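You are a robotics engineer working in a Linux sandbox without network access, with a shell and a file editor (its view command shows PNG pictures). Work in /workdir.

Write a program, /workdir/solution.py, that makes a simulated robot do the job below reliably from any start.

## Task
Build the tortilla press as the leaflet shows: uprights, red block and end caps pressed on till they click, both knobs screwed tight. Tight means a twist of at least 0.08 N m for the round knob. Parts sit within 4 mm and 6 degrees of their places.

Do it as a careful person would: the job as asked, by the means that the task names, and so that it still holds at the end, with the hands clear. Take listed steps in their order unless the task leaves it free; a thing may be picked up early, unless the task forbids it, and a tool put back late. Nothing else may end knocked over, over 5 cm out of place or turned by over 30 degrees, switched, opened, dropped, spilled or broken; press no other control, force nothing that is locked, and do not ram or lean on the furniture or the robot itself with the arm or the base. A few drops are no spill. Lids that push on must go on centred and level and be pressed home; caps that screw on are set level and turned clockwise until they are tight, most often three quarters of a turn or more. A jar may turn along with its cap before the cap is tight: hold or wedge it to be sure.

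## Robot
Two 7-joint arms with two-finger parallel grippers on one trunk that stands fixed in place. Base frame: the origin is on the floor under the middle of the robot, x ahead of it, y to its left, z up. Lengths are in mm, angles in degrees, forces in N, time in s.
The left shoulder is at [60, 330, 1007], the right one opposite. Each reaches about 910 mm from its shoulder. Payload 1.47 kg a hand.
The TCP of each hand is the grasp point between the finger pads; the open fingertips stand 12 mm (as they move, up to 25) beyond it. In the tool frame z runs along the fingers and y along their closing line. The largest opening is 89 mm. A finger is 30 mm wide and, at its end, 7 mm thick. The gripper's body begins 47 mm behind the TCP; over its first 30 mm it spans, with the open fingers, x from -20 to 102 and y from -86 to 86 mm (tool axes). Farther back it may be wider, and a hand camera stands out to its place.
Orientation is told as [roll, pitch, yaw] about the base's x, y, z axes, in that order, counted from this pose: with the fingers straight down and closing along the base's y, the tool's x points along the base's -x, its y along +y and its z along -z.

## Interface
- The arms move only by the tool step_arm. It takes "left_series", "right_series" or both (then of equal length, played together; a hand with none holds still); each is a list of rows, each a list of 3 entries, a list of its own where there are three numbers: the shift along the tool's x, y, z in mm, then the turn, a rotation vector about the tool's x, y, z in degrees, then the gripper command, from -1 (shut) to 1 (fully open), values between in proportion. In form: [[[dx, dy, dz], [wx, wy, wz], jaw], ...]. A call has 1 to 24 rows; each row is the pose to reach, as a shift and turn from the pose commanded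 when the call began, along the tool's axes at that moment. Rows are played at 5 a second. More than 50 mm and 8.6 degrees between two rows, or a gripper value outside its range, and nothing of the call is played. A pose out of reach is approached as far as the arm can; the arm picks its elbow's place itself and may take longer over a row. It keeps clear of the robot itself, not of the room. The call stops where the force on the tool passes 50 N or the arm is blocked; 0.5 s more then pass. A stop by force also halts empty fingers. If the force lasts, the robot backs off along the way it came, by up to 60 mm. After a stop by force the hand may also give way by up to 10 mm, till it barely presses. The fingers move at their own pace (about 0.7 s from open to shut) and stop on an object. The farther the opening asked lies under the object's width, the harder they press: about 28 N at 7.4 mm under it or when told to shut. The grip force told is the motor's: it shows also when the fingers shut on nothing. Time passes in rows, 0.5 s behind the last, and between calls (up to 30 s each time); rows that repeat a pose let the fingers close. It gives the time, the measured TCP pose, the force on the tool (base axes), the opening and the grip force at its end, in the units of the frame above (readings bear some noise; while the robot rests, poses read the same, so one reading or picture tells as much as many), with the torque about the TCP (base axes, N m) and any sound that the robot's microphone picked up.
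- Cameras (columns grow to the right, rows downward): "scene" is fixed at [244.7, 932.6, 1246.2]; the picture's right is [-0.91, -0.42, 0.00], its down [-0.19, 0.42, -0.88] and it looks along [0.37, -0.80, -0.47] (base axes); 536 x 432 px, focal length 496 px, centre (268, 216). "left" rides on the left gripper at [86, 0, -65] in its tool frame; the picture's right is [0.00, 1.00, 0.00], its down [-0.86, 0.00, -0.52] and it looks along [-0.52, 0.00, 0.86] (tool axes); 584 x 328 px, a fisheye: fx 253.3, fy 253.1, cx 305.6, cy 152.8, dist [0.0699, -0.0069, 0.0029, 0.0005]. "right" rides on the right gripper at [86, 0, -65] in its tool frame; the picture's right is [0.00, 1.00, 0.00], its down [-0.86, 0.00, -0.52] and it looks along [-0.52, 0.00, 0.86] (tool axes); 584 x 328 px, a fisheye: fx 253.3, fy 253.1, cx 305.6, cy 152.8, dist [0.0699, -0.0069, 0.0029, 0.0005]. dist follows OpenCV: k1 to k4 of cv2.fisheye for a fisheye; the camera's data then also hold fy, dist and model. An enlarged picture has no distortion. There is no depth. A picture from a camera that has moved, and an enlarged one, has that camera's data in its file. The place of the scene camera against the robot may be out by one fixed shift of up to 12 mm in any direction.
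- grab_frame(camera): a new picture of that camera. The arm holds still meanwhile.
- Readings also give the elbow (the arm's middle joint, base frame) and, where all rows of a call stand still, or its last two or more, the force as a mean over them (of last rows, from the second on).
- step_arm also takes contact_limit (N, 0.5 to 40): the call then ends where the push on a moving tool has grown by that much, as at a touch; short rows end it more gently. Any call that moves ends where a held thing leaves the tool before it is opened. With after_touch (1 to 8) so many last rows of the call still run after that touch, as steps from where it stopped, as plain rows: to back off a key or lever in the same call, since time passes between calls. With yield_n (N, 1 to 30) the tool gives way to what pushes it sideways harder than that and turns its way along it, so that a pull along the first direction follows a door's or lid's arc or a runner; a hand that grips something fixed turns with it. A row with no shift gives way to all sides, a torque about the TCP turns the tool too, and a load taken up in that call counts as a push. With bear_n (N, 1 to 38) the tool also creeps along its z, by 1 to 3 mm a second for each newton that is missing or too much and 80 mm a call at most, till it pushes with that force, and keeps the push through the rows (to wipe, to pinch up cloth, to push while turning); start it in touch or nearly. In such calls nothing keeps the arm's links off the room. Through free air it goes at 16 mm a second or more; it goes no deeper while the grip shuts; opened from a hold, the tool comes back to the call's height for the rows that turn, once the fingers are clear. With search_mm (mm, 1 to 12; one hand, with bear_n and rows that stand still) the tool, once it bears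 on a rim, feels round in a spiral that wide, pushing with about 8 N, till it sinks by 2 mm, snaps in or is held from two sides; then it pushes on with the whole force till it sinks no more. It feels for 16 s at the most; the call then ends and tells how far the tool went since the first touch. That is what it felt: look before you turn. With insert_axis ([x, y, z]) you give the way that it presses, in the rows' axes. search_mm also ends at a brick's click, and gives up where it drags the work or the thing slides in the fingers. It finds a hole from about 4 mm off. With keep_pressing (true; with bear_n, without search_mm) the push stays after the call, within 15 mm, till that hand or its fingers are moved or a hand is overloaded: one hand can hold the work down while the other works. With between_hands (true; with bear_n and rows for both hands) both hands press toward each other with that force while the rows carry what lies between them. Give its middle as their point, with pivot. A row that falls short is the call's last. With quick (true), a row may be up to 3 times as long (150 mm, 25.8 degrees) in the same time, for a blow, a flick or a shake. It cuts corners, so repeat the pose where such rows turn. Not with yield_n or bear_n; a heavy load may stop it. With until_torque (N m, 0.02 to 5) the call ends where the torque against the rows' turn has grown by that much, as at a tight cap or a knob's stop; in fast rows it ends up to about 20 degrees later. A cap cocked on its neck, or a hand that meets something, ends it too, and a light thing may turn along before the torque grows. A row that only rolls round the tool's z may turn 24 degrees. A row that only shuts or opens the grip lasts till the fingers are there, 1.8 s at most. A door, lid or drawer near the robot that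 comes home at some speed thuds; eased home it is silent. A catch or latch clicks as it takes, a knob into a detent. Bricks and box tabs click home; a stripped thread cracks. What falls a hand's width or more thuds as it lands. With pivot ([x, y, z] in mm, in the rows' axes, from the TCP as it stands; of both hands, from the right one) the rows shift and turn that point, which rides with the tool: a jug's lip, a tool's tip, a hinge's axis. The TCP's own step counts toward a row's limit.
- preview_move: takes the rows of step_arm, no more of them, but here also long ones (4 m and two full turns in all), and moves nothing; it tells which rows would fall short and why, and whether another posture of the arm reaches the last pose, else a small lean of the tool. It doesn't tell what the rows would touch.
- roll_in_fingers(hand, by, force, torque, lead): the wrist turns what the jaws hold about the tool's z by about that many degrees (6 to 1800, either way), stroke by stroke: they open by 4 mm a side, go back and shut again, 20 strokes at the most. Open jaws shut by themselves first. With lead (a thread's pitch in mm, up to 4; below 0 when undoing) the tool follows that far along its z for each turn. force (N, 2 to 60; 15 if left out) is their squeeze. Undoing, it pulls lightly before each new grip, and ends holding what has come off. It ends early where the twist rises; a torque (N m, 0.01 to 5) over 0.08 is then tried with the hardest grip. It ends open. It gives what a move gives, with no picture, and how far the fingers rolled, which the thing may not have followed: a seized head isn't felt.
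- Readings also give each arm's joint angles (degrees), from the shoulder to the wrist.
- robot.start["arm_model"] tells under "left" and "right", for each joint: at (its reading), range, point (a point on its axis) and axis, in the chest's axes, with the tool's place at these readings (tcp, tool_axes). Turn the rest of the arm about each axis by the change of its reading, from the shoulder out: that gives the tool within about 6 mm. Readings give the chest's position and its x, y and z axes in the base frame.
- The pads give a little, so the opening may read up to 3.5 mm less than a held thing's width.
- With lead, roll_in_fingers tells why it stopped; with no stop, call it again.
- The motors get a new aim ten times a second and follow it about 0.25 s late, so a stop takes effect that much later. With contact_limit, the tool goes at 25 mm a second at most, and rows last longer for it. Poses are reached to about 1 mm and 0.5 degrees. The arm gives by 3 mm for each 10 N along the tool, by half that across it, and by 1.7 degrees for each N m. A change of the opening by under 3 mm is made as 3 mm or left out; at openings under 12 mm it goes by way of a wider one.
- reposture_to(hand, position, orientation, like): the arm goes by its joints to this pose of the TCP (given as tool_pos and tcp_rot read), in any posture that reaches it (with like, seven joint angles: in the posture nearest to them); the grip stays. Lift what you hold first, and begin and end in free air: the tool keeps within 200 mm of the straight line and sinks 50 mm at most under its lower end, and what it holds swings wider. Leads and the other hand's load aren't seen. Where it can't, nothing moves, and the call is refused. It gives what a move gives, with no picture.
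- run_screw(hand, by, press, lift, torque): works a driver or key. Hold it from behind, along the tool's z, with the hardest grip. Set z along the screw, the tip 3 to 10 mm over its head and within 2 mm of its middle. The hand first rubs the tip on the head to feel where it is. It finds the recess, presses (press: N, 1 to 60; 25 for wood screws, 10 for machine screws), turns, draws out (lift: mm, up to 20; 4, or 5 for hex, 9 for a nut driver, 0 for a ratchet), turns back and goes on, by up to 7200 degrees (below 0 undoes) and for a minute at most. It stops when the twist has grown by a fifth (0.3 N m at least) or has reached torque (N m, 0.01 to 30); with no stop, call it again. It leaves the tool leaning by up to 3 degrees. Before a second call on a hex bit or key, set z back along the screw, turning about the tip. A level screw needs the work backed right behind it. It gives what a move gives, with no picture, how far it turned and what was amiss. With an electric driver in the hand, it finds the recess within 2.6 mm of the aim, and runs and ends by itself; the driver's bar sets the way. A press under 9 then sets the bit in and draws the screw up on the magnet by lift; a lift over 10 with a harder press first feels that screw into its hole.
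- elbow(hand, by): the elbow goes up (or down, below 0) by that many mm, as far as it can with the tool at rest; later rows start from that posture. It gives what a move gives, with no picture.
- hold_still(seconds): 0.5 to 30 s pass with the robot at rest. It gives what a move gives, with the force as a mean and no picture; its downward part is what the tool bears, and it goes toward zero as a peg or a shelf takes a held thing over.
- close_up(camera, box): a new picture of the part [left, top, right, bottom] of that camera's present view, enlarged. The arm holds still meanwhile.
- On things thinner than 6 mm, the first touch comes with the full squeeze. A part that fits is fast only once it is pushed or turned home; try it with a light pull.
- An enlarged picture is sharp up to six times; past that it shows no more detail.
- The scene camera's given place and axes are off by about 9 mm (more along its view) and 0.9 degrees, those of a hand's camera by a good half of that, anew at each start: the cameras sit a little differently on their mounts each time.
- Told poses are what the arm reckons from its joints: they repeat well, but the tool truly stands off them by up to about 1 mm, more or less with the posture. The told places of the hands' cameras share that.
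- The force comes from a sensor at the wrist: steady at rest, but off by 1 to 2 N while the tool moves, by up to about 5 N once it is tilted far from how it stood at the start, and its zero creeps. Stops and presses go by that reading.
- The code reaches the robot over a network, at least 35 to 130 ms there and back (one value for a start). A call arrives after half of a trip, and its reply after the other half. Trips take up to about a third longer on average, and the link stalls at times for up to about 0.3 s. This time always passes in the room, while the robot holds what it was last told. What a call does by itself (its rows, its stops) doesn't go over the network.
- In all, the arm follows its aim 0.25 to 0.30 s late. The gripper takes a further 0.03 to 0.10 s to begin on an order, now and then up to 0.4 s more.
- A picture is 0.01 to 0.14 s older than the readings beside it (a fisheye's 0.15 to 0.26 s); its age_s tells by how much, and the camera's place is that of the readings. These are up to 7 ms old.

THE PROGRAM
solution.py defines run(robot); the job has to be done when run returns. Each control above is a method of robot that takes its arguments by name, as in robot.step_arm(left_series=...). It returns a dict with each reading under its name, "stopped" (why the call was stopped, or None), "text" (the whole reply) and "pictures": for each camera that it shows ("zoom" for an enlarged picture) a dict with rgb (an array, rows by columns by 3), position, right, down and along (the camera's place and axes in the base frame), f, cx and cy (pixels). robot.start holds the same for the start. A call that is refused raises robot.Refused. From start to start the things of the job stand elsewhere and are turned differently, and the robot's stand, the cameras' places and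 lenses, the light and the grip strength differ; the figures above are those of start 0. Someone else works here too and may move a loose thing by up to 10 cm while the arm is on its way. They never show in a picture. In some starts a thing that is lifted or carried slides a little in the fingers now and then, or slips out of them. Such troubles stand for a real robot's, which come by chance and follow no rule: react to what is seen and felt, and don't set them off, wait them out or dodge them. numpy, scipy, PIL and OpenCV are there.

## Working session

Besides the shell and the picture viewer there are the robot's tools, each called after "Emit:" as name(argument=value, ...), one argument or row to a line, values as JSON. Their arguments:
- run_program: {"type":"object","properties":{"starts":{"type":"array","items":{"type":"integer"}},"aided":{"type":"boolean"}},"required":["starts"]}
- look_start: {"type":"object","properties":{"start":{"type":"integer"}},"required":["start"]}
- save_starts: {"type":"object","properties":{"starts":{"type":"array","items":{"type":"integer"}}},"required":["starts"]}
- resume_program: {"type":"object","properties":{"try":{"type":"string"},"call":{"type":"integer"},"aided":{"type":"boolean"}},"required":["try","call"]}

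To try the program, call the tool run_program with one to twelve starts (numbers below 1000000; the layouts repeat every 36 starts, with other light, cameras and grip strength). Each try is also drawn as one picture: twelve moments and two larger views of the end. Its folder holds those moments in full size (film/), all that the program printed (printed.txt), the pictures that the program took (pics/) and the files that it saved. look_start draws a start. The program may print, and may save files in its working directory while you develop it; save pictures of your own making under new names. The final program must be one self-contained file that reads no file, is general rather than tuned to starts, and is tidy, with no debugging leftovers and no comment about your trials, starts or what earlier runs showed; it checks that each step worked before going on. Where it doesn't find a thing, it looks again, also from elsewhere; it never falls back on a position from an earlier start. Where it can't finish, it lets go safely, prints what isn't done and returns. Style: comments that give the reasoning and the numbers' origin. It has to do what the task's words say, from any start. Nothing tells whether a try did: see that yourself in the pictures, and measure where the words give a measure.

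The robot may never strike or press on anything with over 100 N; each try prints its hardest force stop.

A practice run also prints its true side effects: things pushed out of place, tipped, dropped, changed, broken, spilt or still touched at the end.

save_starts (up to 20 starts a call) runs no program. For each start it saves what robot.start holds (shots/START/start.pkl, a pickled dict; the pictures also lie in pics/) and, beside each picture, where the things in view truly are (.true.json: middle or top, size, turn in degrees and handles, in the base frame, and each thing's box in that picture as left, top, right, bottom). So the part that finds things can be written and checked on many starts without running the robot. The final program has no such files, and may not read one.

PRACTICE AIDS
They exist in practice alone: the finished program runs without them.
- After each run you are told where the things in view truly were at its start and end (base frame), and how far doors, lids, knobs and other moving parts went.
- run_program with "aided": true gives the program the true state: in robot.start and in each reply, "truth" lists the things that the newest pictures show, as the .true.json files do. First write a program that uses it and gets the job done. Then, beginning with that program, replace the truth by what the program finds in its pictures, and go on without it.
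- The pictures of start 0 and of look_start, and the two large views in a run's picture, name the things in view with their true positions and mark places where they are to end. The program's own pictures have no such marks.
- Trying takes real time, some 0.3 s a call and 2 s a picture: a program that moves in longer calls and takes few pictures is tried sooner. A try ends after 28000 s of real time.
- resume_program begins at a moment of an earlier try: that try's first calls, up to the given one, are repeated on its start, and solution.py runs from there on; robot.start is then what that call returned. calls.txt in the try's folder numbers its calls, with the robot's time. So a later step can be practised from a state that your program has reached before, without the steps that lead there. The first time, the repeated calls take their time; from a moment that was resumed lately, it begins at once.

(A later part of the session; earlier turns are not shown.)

```bash
cd /workdir && cat dev/debug.py dev/build.py dev/lib.py dev/t_find.py dev/t_plan.py dev/x2.py dev/x3.py dev/truth.py dev/mont.py
```

```text
# ---- development aids (not part of the final program) ----
import pickle, time, traceback, os
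CALLS = [0]
def log(*a):
    with open("log.txt", "a") as f:
        f.write(" ".join(np.array2string(x, precision=1, suppress_small=True) if isinstance(x, np.ndarray) else f"{x:.2f}" if isinstance(x, float) else str(x) for x in a) + "\n")
def pp(T):
    return np.array2string(T[:3, 3], precision=1, suppress_small=True) + np.array2string(Rotation.from_matrix(T[:3, :3]).as_euler("xyz", degrees=True), precision=1, suppress_small=True)
def trace_call(link, name, args, reply):
    CALLS[0] += 1
    extra = [l for l in reply["text"].split("\n") if not l.startswith(("left_", "right_", "chest", "t:", "left joints", "right joints"))]
    s = f"#{CALLS[0]} t={link.last['t']} {name} " + str({k: (len(v) if k.endswith('series') else np.round(v, 2).tolist() if isinstance(v, (list, float)) else v) for k, v in args.items()})
    if name not in ("close_up", "hold_still", "preview_move"):
        for h in ("left", "right"):
            if h + "_series" in args or args.get("hand") == h:
                s += f" {h[0]} p={reply[h+'_tool_pos']} r={reply[h+'_tcp_rot']} F={reply[h+'_contact_force']} M={reply[h+'_torque']} o={reply[h+'_opening']} g={reply[h+'_finger_force']} q={np.round(reply[h+'_joint angles']).astype(int).tolist()}"
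    if name == "close_up":
        side = args["camera"]
        with open("views.txt", "a") as f: f.write(f"{CALLS[0]} {side} {link.last[side + '_opening']}\n")
        extra = []
    with open("calls_log.txt", "a") as f: f.write(s + (" || " + " | ".join(extra) if extra else "") + "\n")
    if reply.get("truth"): link.truth = reply["truth"]
def overlay(name, views, items, scale=0.75):
    from PIL import Image
    ims = []
    for v in views:
        im = np.ascontiguousarray(v.rgb.copy())
        for shape, T in items:
            P = apply(T, shape.edges(apply(inv(T), v.camera[:3, 3]))[0])
            P = P[v.shows(P, 0, [(s, t) for s, t in items if t is not T])]
            for u in v.project(P): cv2.circle(im, (int(u[0] * 16), int(u[1] * 16)), 14, (0, 255, 255), -1, cv2.LINE_AA, 4)
        ims.append(cv2.resize(im, None, fx=scale, fy=scale, interpolation=cv2.INTER_AREA))
    Image.fromarray(np.hstack(ims)).save(name if "/" in name else f"ov_{CALLS[0]:03d}_{name.replace(' ', '_')}.jpg", quality=88)
NAMES = {"press base": "BASE", "press plate": "PLATE", "press lever": "LEVER", "long pin": "LONG_PIN", "short pin": "SHORT_PIN", "short cheek": "CHEEK", "tall post": "POST",
         "pressure block": "BLOCK", "red end cap": "CAP", "round knob": "KNOB", "press plate board": "PLATE_BOARD", "press lever board": "LEVER_BOARD"}
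def truth_pose(t):
    """rough pose from a truth entry (direction of any tilt is unknown)"""
    if t["name"] not in NAMES: return None
    shape = globals()[NAMES[t["name"]]]; c = vec(*t["centre"]); R = turn(Z, t["yaw"])
    if shape in (PLATE_BOARD, LEVER_BOARD): return shape, pose(c, turn(Z, t["yaw"] + 90))
    if shape in (CHEEK, POST, KNOB, LONG_PIN, SHORT_PIN, CAP): R = R @ turn(X, t["tilt"])
    if shape in (LONG_PIN, SHORT_PIN, CAP): R = turn(Z, t["yaw"] + 90) @ turn(Y, 90)
    return shape, pose(c - R @ shape.middle, R)
def bench_from_truth(things):
    bench = Bench(); bench.table = 740.0
    for t in things:
        r = truth_pose(t)
        if r: bench.things.append(Thing(*r))
    base = bench.every(BASE)[0]; base.seat = np.eye(4)
    left = bench.every(PLATE_BOARD)[0]
    if not bench.every(LEVER_BOARD):
        pin = bench.every(LONG_PIN)[0]; R = turn(Z, heading(pin.T[:3, 2]))
        bench.things.append(Thing(LEVER_BOARD, pose(np.r_[(pin.middle - R @ vec(9, 88, 0))[:2], 750], R)))
    lane = np.mean([b.T[1, 3] for b in bench.every(PLATE_BOARD, LEVER_BOARD)])
    bench.things.append(Thing(LEAFLET, pose((base.T[0, 3] + 237, lane, 740), turn(Y, 27))))
    return bench
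def checkpoint(link, bench, name):
    ids = {id(v): k for k, v in globals().items() if isinstance(v, Shape)}
    state = dict(table=bench.table, things=[(ids[id(t.shape)], t.T.tolist(), None if t.seat is None else t.seat.tolist()) for t in bench.things],
                 arms=[(a.mount_error.tolist(), a.asked_opening, bench.things.index(a.held) if a.held else None, None if a.in_hand is None else a.in_hand.tolist(), a.width) for a in link.arms], calls=CALLS[0])
    import json
    json.dump(state, open(f"cp_{CALLS[0]:04d}_{name.replace(' ', '_')}.json", "w"))
    log("== checkpoint", CALLS[0], name, "t =", link.last["t"])
RESUME = None
def start_up(robot):
    """link and bench, from the truth or from an embedded checkpoint"""
    if RESUME is None:
        link = Link(robot); return link, None
    state, extra = RESUME
    robot.start.setdefault("pictures", {})
    for side in ("left", "right"): robot.start["pictures"][side] = dict(extra["lens"], rgb=np.zeros((328, 584, 3)))
    robot.start["arm_model"] = extra["arm_model"]
    link = Link(robot); bench = Bench(); bench.table = state["table"]; CALLS[0] = state["calls"]
    for name, T, seat in state["things"]:
        t = Thing(globals()[name], np.array(T)); t.seat = None if seat is None else np.array(seat); bench.things.append(t)
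    for a, (m, o, h, ih, w) in zip(link.arms, state["arms"]):
        a.mount_error, a.asked_opening, a.width = np.array(m), o, w
        a.held, a.in_hand = (None if h is None else bench.things[h]), (None if ih is None else np.array(ih))
    return link, bench
def all_truth(robot, link):
    """truth of everything, after moving both hands to see the whole table"""
    seen = {}
    def add(ts):
        for t in ts or []: seen[(t["name"], tuple(t["centre"]))] = t
    add(robot.start.get("truth"))
    return list(seen.values())
def save_views(name, views, **more):
    rows = [dict(side=v.arm.side, told=v.told, tool=v.tool, focal=v.focal, centre=v.centre, opening=v.opening, png=cv2.imencode(".png", v.rgb)[1].tobytes(),
                 mount=v.arm.mount_error, white=v.arm.white) for v in views]
    pickle.dump(dict(views=rows, **more), open(name, "wb"))
def load_views(name):
    d = pickle.load(open(name, "rb")); views = []
    class A: pass
    for r in d["views"]:
        a = A(); a.side, a.mount_error, a.pose, a.opening, a.held = r["side"], r["mount"], r["tool"], r["opening"], None
        R = r["told"][:3, :3]
        views.append(View(dict(right=R[:, 0], down=R[:, 1], along=R[:, 2], position=r["told"][:3, 3], f=r["focal"], cx=r["centre"][0] + .5, cy=r["centre"][1] + .5,
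                               rgb=cv2.imdecode(np.frombuffer(r["png"], np.uint8), 1)), a))
        a.white = r.get("white", np.float32([1.07, 1.02, 0.91]))
    if "white" not in d["views"][0] and len(views) == 17:
        for k in (1, 9):
            w = np.median([sample(v.blurred(3), v.project(d['press'][None, :3, 3])[None])[0, 0] for v in views[k:k + 4]], 0)
            for v in views[k:k + 8]: v.arm.white = w / w.mean()
    return views, d
"""build.py [final | extra files... [checkpoint.json]]: concatenates src/*.py into solution.py"""
import sys, glob, json
args = sys.argv[1:]
text = "".join(open(f).read() for f in sorted(glob.glob('/workdir/src/*.py')))
if args[:1] == ['final']:
    text = "".join(l for l in text.splitlines(True) if not l.rstrip().endswith('# DEBUG'))
else:
    text += open('/workdir/dev/debug.py').read() + "".join("\n\n" + open(f).read() for f in args if f.endswith('.py'))
    for f in args:
        if f.endswith('.json'):
            extra = dict(lens=dict(f=253.3, fy=253.1, cx=305.6, cy=152.8, dist=[0.0699, -0.0069, 0.0029, 0.0005]),
                         arm_model=dict(left=dict(point=[[60.0, 330.0, 0.0]]), right=dict(point=[[60.0, -330.0, 0.0]])))
            text += f"\nRESUME = ({json.load(open(f))!r}, {extra!r})\n"
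open('/workdir/solution.py', 'w').write(text)
compile(text, 'solution.py', 'exec')
print(len(text.splitlines()), 'lines')
import sys, glob, pickle, time, os
os.environ.setdefault("OPENBLAS_NUM_THREADS", "1")
sys.path.insert(0, '/workdir/dev')
from truth import truth
_text = "".join(open(f).read() for f in sorted(glob.glob('/workdir/src/*.py'))) + open('/workdir/dev/debug.py').read()
open('/tmp/_all.py', 'w').write(_text)
exec(compile(_text, '/tmp/_all.py', 'exec'))
SURVEYS = {int(f.split('start')[1].split('/')[0]): f for f in sorted(glob.glob('/workdir/runs/*/survey.pkl'))}
def log(*a): print(" ".join(np.array2string(x, precision=1, suppress_small=True) if isinstance(x, np.ndarray) else f"{x:.2f}" if isinstance(x, float) else str(x) for x in a))
exec(open('/workdir/dev/lib.py').read())
verbose = '-v' in sys.argv
if not verbose: log = lambda *a: None
for n in [int(a) for a in sys.argv[1:] if a.isdigit()] or SURVEYS:
    views, d = load_views(SURVEYS[n]); t0 = time.time()
    bench = Bench(); base = Thing(BASE, d['press']); base.seat = np.eye(4); bench.things.append(base); bench.table = d['press'][2, 3] - 34
    b = d['press'][:3, 3]; sv = views[5:9] + views[13:17]
    chart = Chart(sv, b + (-300, -720, 0), b + (400, 640, 0), bench.table + 20)
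    floors = bench.table + vec(0, 5, 10)
    search(bench, chart, LEAFLET, 1, floors[:1], (-30, 30), 0.3)
    for s in (PLATE_BOARD, LEVER_BOARD): search(bench, chart, s, 1, floors[:1], (-20, 20), 0.3)
    for s, c in ((PLATE, 1), (LEVER, 1), (LONG_PIN, 1), (SHORT_PIN, 1), (POST, 2), (CHEEK, 2), (BLOCK, 1), (KNOB, 2), (CAP, 2)):
        search(bench, chart, s, c, floors, least=0.4)
    tr = bench_from_truth(truth(n)); out = []
    for t in bench.things[1:]:
        m = min(tr.every(t.shape), key=lambda o: np.linalg.norm(o.middle - t.middle))
        dist = np.linalg.norm(m.middle - t.middle); ang = angle(m.T[:3, 2], t.T[:3, 2]) if t.shape not in (LEVER, PLATE) else angle(m.T[:3, 0], t.T[:3, 0])
        out.append(f"{t.shape.name[:2]}{t.shape.name.split()[-1][:1] if ' ' in t.shape.name else ''} {t.quality:.2f}" + (f"!{dist:.0f}mm/{ang:.0f}" if dist > 3 or ang > 12 else ""))
    print(n, f"{time.time() - t0:.0f}s", len(bench.things), "; ".join(out), flush=True)
    items = [(t.shape, t.T) for t in bench.things]
    overlay(f"/tmp/f{n}a.jpg", sv[:4], items); overlay(f"/tmp/f{n}b.jpg", sv[4:], items)
import sys, pickle, time
sys.path.insert(0, '/workdir/dev')
from truth import truth
exec(open('/workdir/solution.py').read())
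class Fake: pass
for n in map(int, sys.argv[1:]):
    r = Fake(); r.start = pickle.load(open(f'/workdir/shots/{n}/start.pkl', 'rb'))
    for s, y in (("left", 470), ("right", -470)): r.start[s + "_tool_pos"] = [300, y * 2, 1030]
    link = Link(r); bench = bench_from_truth(truth(n))
    bx = bench.every(PLATE_BOARD)[0].T[0, 3]; lane = bench.every(LEAFLET)[0].T[1, 3]
    bench.press = pose((max(bx - 80, 520), np.clip(-20, lane - 50, lane + 50), 774), turn(Z, -90))
    out = []
    for shape, seat, lim in [(CHEEK, pose((0,0,12)) @ s, 55) for s in CHEEK_SEATS] + [(POST, pose((0,0,12)) @ s, 55) for s in POST_SEATS] + [(PLATE, PLATE_SEAT, 16), (LONG_PIN, LONG_PIN_SEAT, 35), (BLOCK, BLOCK_SEAT, 50), (LEVER, LEVER_SEAT, 16), (SHORT_PIN, SHORT_PIN_SEAT, 35)] + [(CAP, s, 35) for s in CAP_SEATS] + [(KNOB, s, 3) for s in KNOB_SEATS]:
        if not bench.loose(shape): out.append(shape.name + " unseen"); continue
        thing = bench.loose(shape)[0]; goal = Goal(bench.press @ seat, lean_limit=lim); t0 = time.time(); txt = shape.name
        for k in range(4):
            p = plan_move(bench, link.arms, [thing], goal)
            if p is None: txt += " NONE"; break
            T = thing.T @ p.tool
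            txt += f" {p.arm.side[0]}{p.cost:.0f}/l{lean(T):.0f}/o{p.opening - p.width:.0f}"
            thing.T = p.goal.T
            if p.goal is goal: break
        thing.T, thing.seat = goal.T, seat
        out.append(txt + f" ({time.time() - t0:.0f}s)")
    print(n, "; ".join(out))
def run(robot):
  try:
    link, bench = start_up(robot)
    if bench is None:
        bench = bench_from_truth(all_truth(robot, link)); hands = Hands(link, bench)
        for arm in link.arms: hands.calibrate(arm)
        checkpoint(link, bench, "calibrated")
        slide_base(hands)
        checkpoint(link, bench, "base")
    hands = Hands(link, bench)
    seat = CHEEK_SEATS[0]
    goal = Goal(bench.press @ pose((0, 0, 12)) @ seat, lean_limit=55)
    arm = hands.take(CHEEK, goal)
    checkpoint(link, bench, "taken")
    tool = hands.line_up(arm, seat, goal, (MORTISE_DEPTH + 8) * Z, seat[:3, 3] * (1, 1, 0), 60)
    checkpoint(link, bench, "lined")
    for h in (27, 24.5, 22, 20, 18, 16, 14, 12, 10, 8):
        st = arm.move(shifted(tool, h * Z), 1, contact_limit=12); log(h, st, difference(arm.pose, tool), arm.force)
        if st: break
  except Exception: log(traceback.format_exc())
def run(robot):
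  try:
    link = Link(robot); bench = bench_from_truth(all_truth(robot, link)); hands = Hands(link, bench); views = []
    L, R = link.arms
    park(bench, R)
    L.move(pose((480, 60, L.pose[2, 3]), hand_rotation(20, (0, 0, 0))))
    views.append(L.look(vec(590, -20, 770), 330))
    for arm in link.arms:
        views += hands.calibrate(arm)
        for dx, dy in ((-70, 220), (-70, 440), (130, 440), (130, 220)):
            views.append(hands.look_from(arm, np.r_[bench.press[:2, 3] + (dx, arm.sign * dy), 750], 240, 340, 0, 0))
    save_views("survey.pkl", views, press=bench.press, truth=robot.start["truth"])
  except Exception: log(traceback.format_exc())
import json,sys
def truth(s):
    th={}
    for c in ['scene','left','right']:
        for t in json.load(open(f'/workdir/shots/{s}/pics/000_{c}.true.json'))['things']:
            th[(t['name'],tuple(t['centre']))]=t
    return [t for k,t in sorted(th.items())]
if __name__=='__main__':
    for s in map(int,sys.argv[1:]):
        print(s, '; '.join(f"{t['name'].replace('press ','').replace('short cheek','chk').replace('tall ','').replace('round ','').replace('pressure ','')} {int(t['centre'][0])},{int(t['centre'][1])},{int(t['centre'][2])} y{int(t['yaw'])} t{t['tilt']} top{int(t['foot_top_z'][1])}" for t in truth(s) if t['name'] not in('cork rest','press plate board','press lever board','short pin','red end cap')))
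import sys
from PIL import Image, ImageDraw
# usage: mont.py out cols scale rot files...
out, cols, scale, rot = sys.argv[1], int(sys.argv[2]), float(sys.argv[3]), int(sys.argv[4])
ims = []
for f in sys.argv[5:]:
    im = Image.open(f).convert("RGB")
    if rot: im = im.rotate(rot, expand=True)
    im = im.resize((int(im.width*scale), int(im.height*scale)), Image.LANCZOS)
    ImageDraw.Draw(im).text((3,3), "/".join(f.split("/")[-3:]).replace("/pics","").replace(".png",""), fill=(255,255,0))
    ims.append(im)
w = max(i.width for i in ims); h = max(i.height for i in ims)
rows = (len(ims)+cols-1)//cols
M = Image.new("RGB", (w*cols, h*rows))
for k, i in enumerate(ims): M.paste(i, (w*(k%cols), h*(k//cols)))
M.save(out)
```

View /workdir/start0/pics/000_scene.png

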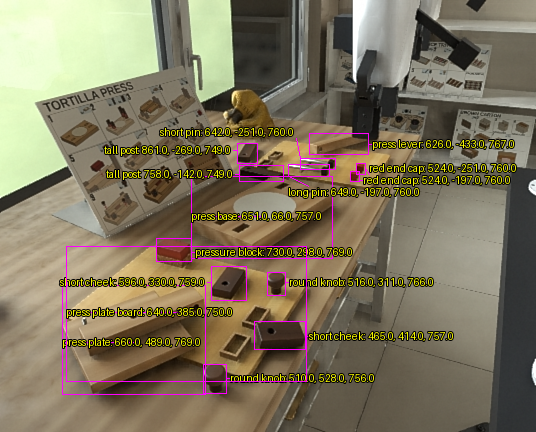

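```bash
cd /workdir && python3 dev/mont.py /tmp/leaf.png 2 1 0 dev/leaf0.png dev/leaf1.png && python3 dev/truth.py 0 1 2 3 4 5 6 7
```

```text
0 long pin 649,-197,760 y-90 t90 top770; base 651,66,757 y76 t0 top774; lever 626,-433,767 y66 t4 top793; plate 660,489,769 y59 t0 top788; block 730,298,769 y0 t0 top786; knob 510,528,756 y-82 t0 top772; knob 516,311,766 y75 t0 top782; chk 465,414,757 y128 t80 top774; chk 596,330,759 y-174 t90 top768; post 758,-142,749 y84 t90 top758; post 861,-269,749 y-165 t90 top758
1 long pin 544,-351,760 y-89 t90 top770; base 544,-99,757 y149 t0 top774; lever 568,-499,768 y1 t0 top787; plate 561,305,769 y113 t0 top788; block 630,148,769 y0 t0 top786; knob 403,178,766 y-68 t0 top782; knob 753,151,756 y-76 t180 top772; chk 381,301,759 y-173 t90 top768; chk 419,362,757 y-94 t92 top774; post 699,-324,759 y24 t90 top768; post 717,-400,796 y-100 t0 top852
2 long pin 549,-297,760 y-90 t90 top770; base 531,-56,757 y-115 t0 top774; lever 626,-524,767 y123 t4 top794; plate 568,373,769 y140 t0 top788; block 432,213,766 y1 t0 top783; knob 567,205,766 y24 t0 top782; knob 696,201,766 y-28 t0 top782; chk 376,429,755 y164 t99 top770; chk 381,295,759 y176 t90 top768; post 702,-245,756 y11 t83 top773; post 734,-354,754 y-16 t87 top769
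3 long pin 599,-197,760 y-90 t90 top770; base 578,80,757 y-6 t0 top774; lever 510,-434,766 y142 t5 top792; plate 610,499,769 y35 t5 top799; block 670,294,769 y-2 t0 top786; knob 470,322,766 y114 t0 top782; knob 635,346,766 y12 t0 top782; chk 411,355,757 y-4 t91 top774; chk 414,483,756 y-4 t91 top773; post 654,-132,749 y-78 t90 top758; post 738,-310,759 y-61 t90 top768
4 long pin 605,-196,760 y-93 t90 top770; base 572,37,757 y105 t0 top774; lever 500,-437,763 y-18 t23 top786; plate 640,480,769 y-6 t0 top788; block 417,309,756 y-155 t0 top773; knob 455,502,766 y-40 t0 top782; knob 827,291,753 y-153 t73 top774; chk 430,414,759 y-5 t90 top768; chk 493,330,759 y157 t90 top768; post 766,-267,756 y-2 t90 top772; post 769,-129,755 y-23 t84 top769
5 long pin 558,-312,760 y-92 t90 top770; base 545,-38,757 y-5 t0 top774; lever 489,-454,768 y162 t0 top787; plate 654,387,769 y-30 t0 top788; block 630,198,769 y0 t0 top786; knob 522,218,766 y75 t0 top782; knob 713,217,757 y89 t106 top778; chk 366,327,756 y-1 t90 top772; chk 455,345,759 y171 t90 top768; post 775,-355,749 y80 t90 top758; post 786,-409,749 y75 t90 top758
6 long pin 549,-397,760 y-90 t90 top770; base 508,-137,757 y-84 t0 top774; lever 577,-642,766 y-91 t3 top792; plate 691,267,769 y-180 t0 top788; block 630,98,769 y0 t0 top786; knob 380,176,766 y-37 t0 top782; knob 520,97,766 y90 t0 top782; chk 460,328,755 y161 t99 top771; chk 544,207,759 y-172 t90 top768; post 709,-317,752 y-118 t90 top764; post 765,-476,749 y-14 t90 top758
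7 long pin 643,-267,760 y-90 t90 top770; base 640,4,757 y75 t0 top774; lever 599,-425,768 y166 t0 top787; plate 707,443,769 y-179 t0 top788; block 730,248,769 y0 t0 top786; knob 480,317,766 y-150 t0 top782; knob 560,474,756 y-70 t0 top772; chk 487,255,759 y-108 t90 top768; chk 725,322,759 y148 t90 top768; post 772,-201,749 y-105 t90 top758; post 833,-278,755 y132 t95 top771
```

View /tmp/leaf.png

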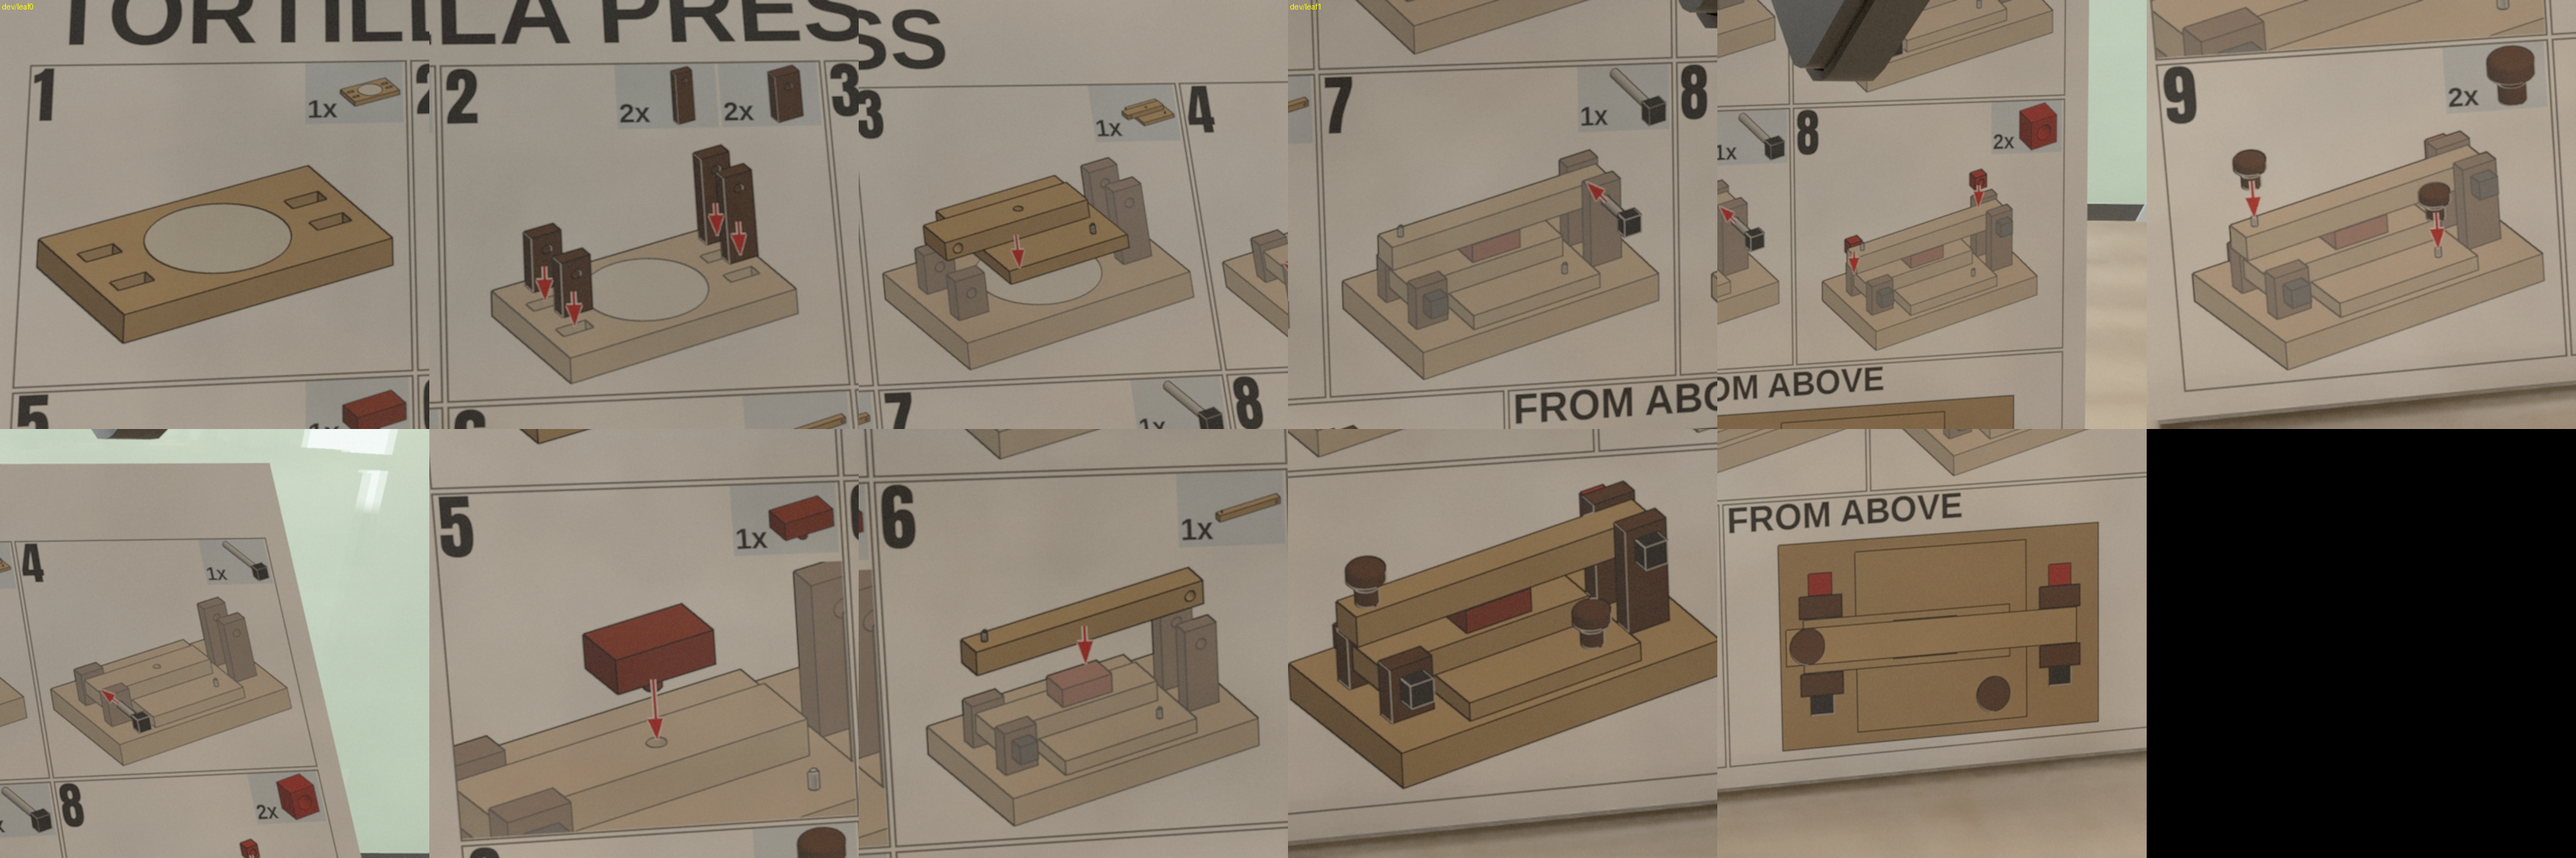

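```bash
cd /workdir && (python3 dev/t_find.py 0 1 5 7 9 12 > /tmp/fa.txt 2>&1 & python3 dev/t_find.py 13 14 15 18 21 23 > /tmp/fb.txt 2>&1; wait; cat /tmp/fa.txt /tmp/fb.txt)
```

```text
0 29s 17 le 0.71!5mm/6; plb 0.65!669mm/0; leb 0.73; pl 0.55; le 0.83; lop 0.71; shp 0.72; po 0.85; po 0.57!4mm/1; ch 0.77; ch 0.76; bl 0.67!15mm/57; kn 0.85; kn 0.73; ca 0.88!1mm/178; ca 0.86!2mm/92
1 29s 16 le 0.77!39mm/4; plb 0.59; leb 0.65; pl 0.70; le 0.71; lop 0.61!4mm/1; shp 0.57!4mm/2; po 0.77!3mm/179; ch 0.78; ch 0.74; bl 0.71!3mm/9; kn 0.78; kn 0.75; ca 0.88; ca 0.82
5 29s 17 le 0.71!111mm/11; plb 0.69; leb 0.57!3mm/1; pl 0.75; le 0.68; lop 0.59!4mm/0; shp 0.54!3mm/1; po 0.80; po 0.79!3mm/1; ch 0.82; ch 0.45!835mm/96; bl 0.73; kn 0.85; kn 0.77; ca 0.77!3mm/90; ca 0.69
7 32s 17 le 0.71!36mm/2; plb 0.64; leb 0.72; pl 0.74; le 0.80; lop 0.71; shp 0.73; po 0.86; po 0.79; ch 0.78; ch 0.75; bl 0.71; kn 0.79; kn 0.79; ca 0.90; ca 0.83!2mm/92
9 31s 17 le 0.64!37mm/13; plb 0.73; leb 0.74; pl 0.77; le 0.79; lop 0.65; shp 0.66; po 0.76; po 0.74; ch 0.86; ch 0.81; bl 0.88; kn 0.83; kn 0.80; ca 0.81!3mm/93; ca 0.78!2mm/83
12 31s 17 le 0.84!29mm/11; plb 0.64; leb 0.70; pl 0.70; le 0.84; lop 0.74; shp 0.73; po 0.85; po 0.79; ch 0.85; ch 0.80; bl 0.79; kn 0.76; kn 0.75; ca 0.87!1mm/79; ca 0.81!1mm/79
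13 30s 17 le 0.79!40mm/6; plb 0.64; leb 0.71; pl 0.75; le 0.79; lop 0.63; shp 0.62; po 0.88; po 0.83; ch 0.82; ch 0.81; bl 0.73; kn 0.85; kn 0.74; ca 0.89; ca 0.84
14 29s 17 le 0.71!84mm/10; plb 0.65; leb 0.59!3mm/0; pl 0.77; le 0.73!3mm/0; lop 0.62!4mm/1; shp 0.62!3mm/2; po 0.75!4mm/0; po 0.69!3mm/1; ch 0.81; ch 0.72; bl 0.75; kn 0.78; kn 0.77; ca 0.80!3mm/2; ca 0.76
15 29s 17 le 0.76!32mm/4; plb 0.61; leb 0.64; pl 0.69; le 0.74; lop 0.65; shp 0.61; po 0.87; po 0.76; ch 0.81; ch 0.78; bl 0.71; kn 0.84; kn 0.80; ca 0.90!2mm/90; ca 0.86!1mm/89
18 30s 17 le 0.67!68mm/3; plb 0.65; leb 0.69; pl 0.70; le 0.79; lop 0.60; shp 0.67!321mm/173; po 0.75; po 0.72; ch 0.75; ch 0.75; bl 0.82; kn 0.70; kn 0.68; ca 0.78; ca 0.76!3mm/89
21 29s 17 le 0.69!97mm/1; plb 0.58; leb 0.68!3mm/0; pl 0.72; le 0.72; lop 0.62!3mm/1; shp 0.61; po 0.78!3mm/0; po 0.68; ch 0.76; ch 0.76; bl 0.76!2mm/45; kn 0.77!3mm/3; kn 0.71; ca 0.78; ca 0.72
23 28s 17 le 0.84!35mm/4; plb 0.61; leb 0.69; pl 0.72; le 0.85; lop 0.64; shp 0.62; po 0.85; po 0.81; ch 0.81; ch 0.74; bl 0.90; kn 0.82; kn 0.69; ca 0.87!1mm/90; ca 0.85!2mm/92
```

```bash
cd /workdir && python3 - <<'E'
from PIL import Image
ims=[Image.open(f'/tmp/f{n}.jpg') for n in ('0a','1b','5a')]
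M=Image.new('RGB',(ims[0].width,sum(i.height for i in ims)))
for k,i in enumerate(ims): M.paste(i,(0,k*i.height))
M.save('/tmp/m.jpg',quality=90)
E
python3 dev/truth.py 18; grep -o '"name": "short pin"[^}]*' shots/18/pics/*.true.json | head -2 | cut -c1-200
```

```text
18 long pin 641,-245,760 y-85 t90 top770; base 625,-6,757 y-92 t0 top774; lever 593,-431,768 y-12 t0 top787; plate 681,417,769 y-66 t0 top788; block 799,243,766 y-97 t0 top783; knob 514,297,766 y-88 t0 top782; knob 638,245,766 y46 t0 top782; chk 476,405,759 y176 t90 top768; chk 555,380,759 y165 t90 top768; post 837,-363,754 y-162 t90 top768; post 859,-290,749 y-156 t90 top758
shots/18/pics/000_left.true.json:"name": "short pin", "centre": [639.0, -299.0, 760.0], "size": [20.0, 20.0, 96.0], "yaw": -85.0, "tilt": 90, "foot_top_z": [750.0, 770.0], "box": [77, 167, 101, 201]
shots/18/pics/000_right.true.json:"name": "short pin", "centre": [639.0, -299.0, 760.0], "size": [20.0, 20.0, 96.0], "yaw": -85.0, "tilt": 90, "foot_top_z": [750.0, 770.0], "box": [147, 119, 176, 172]
```

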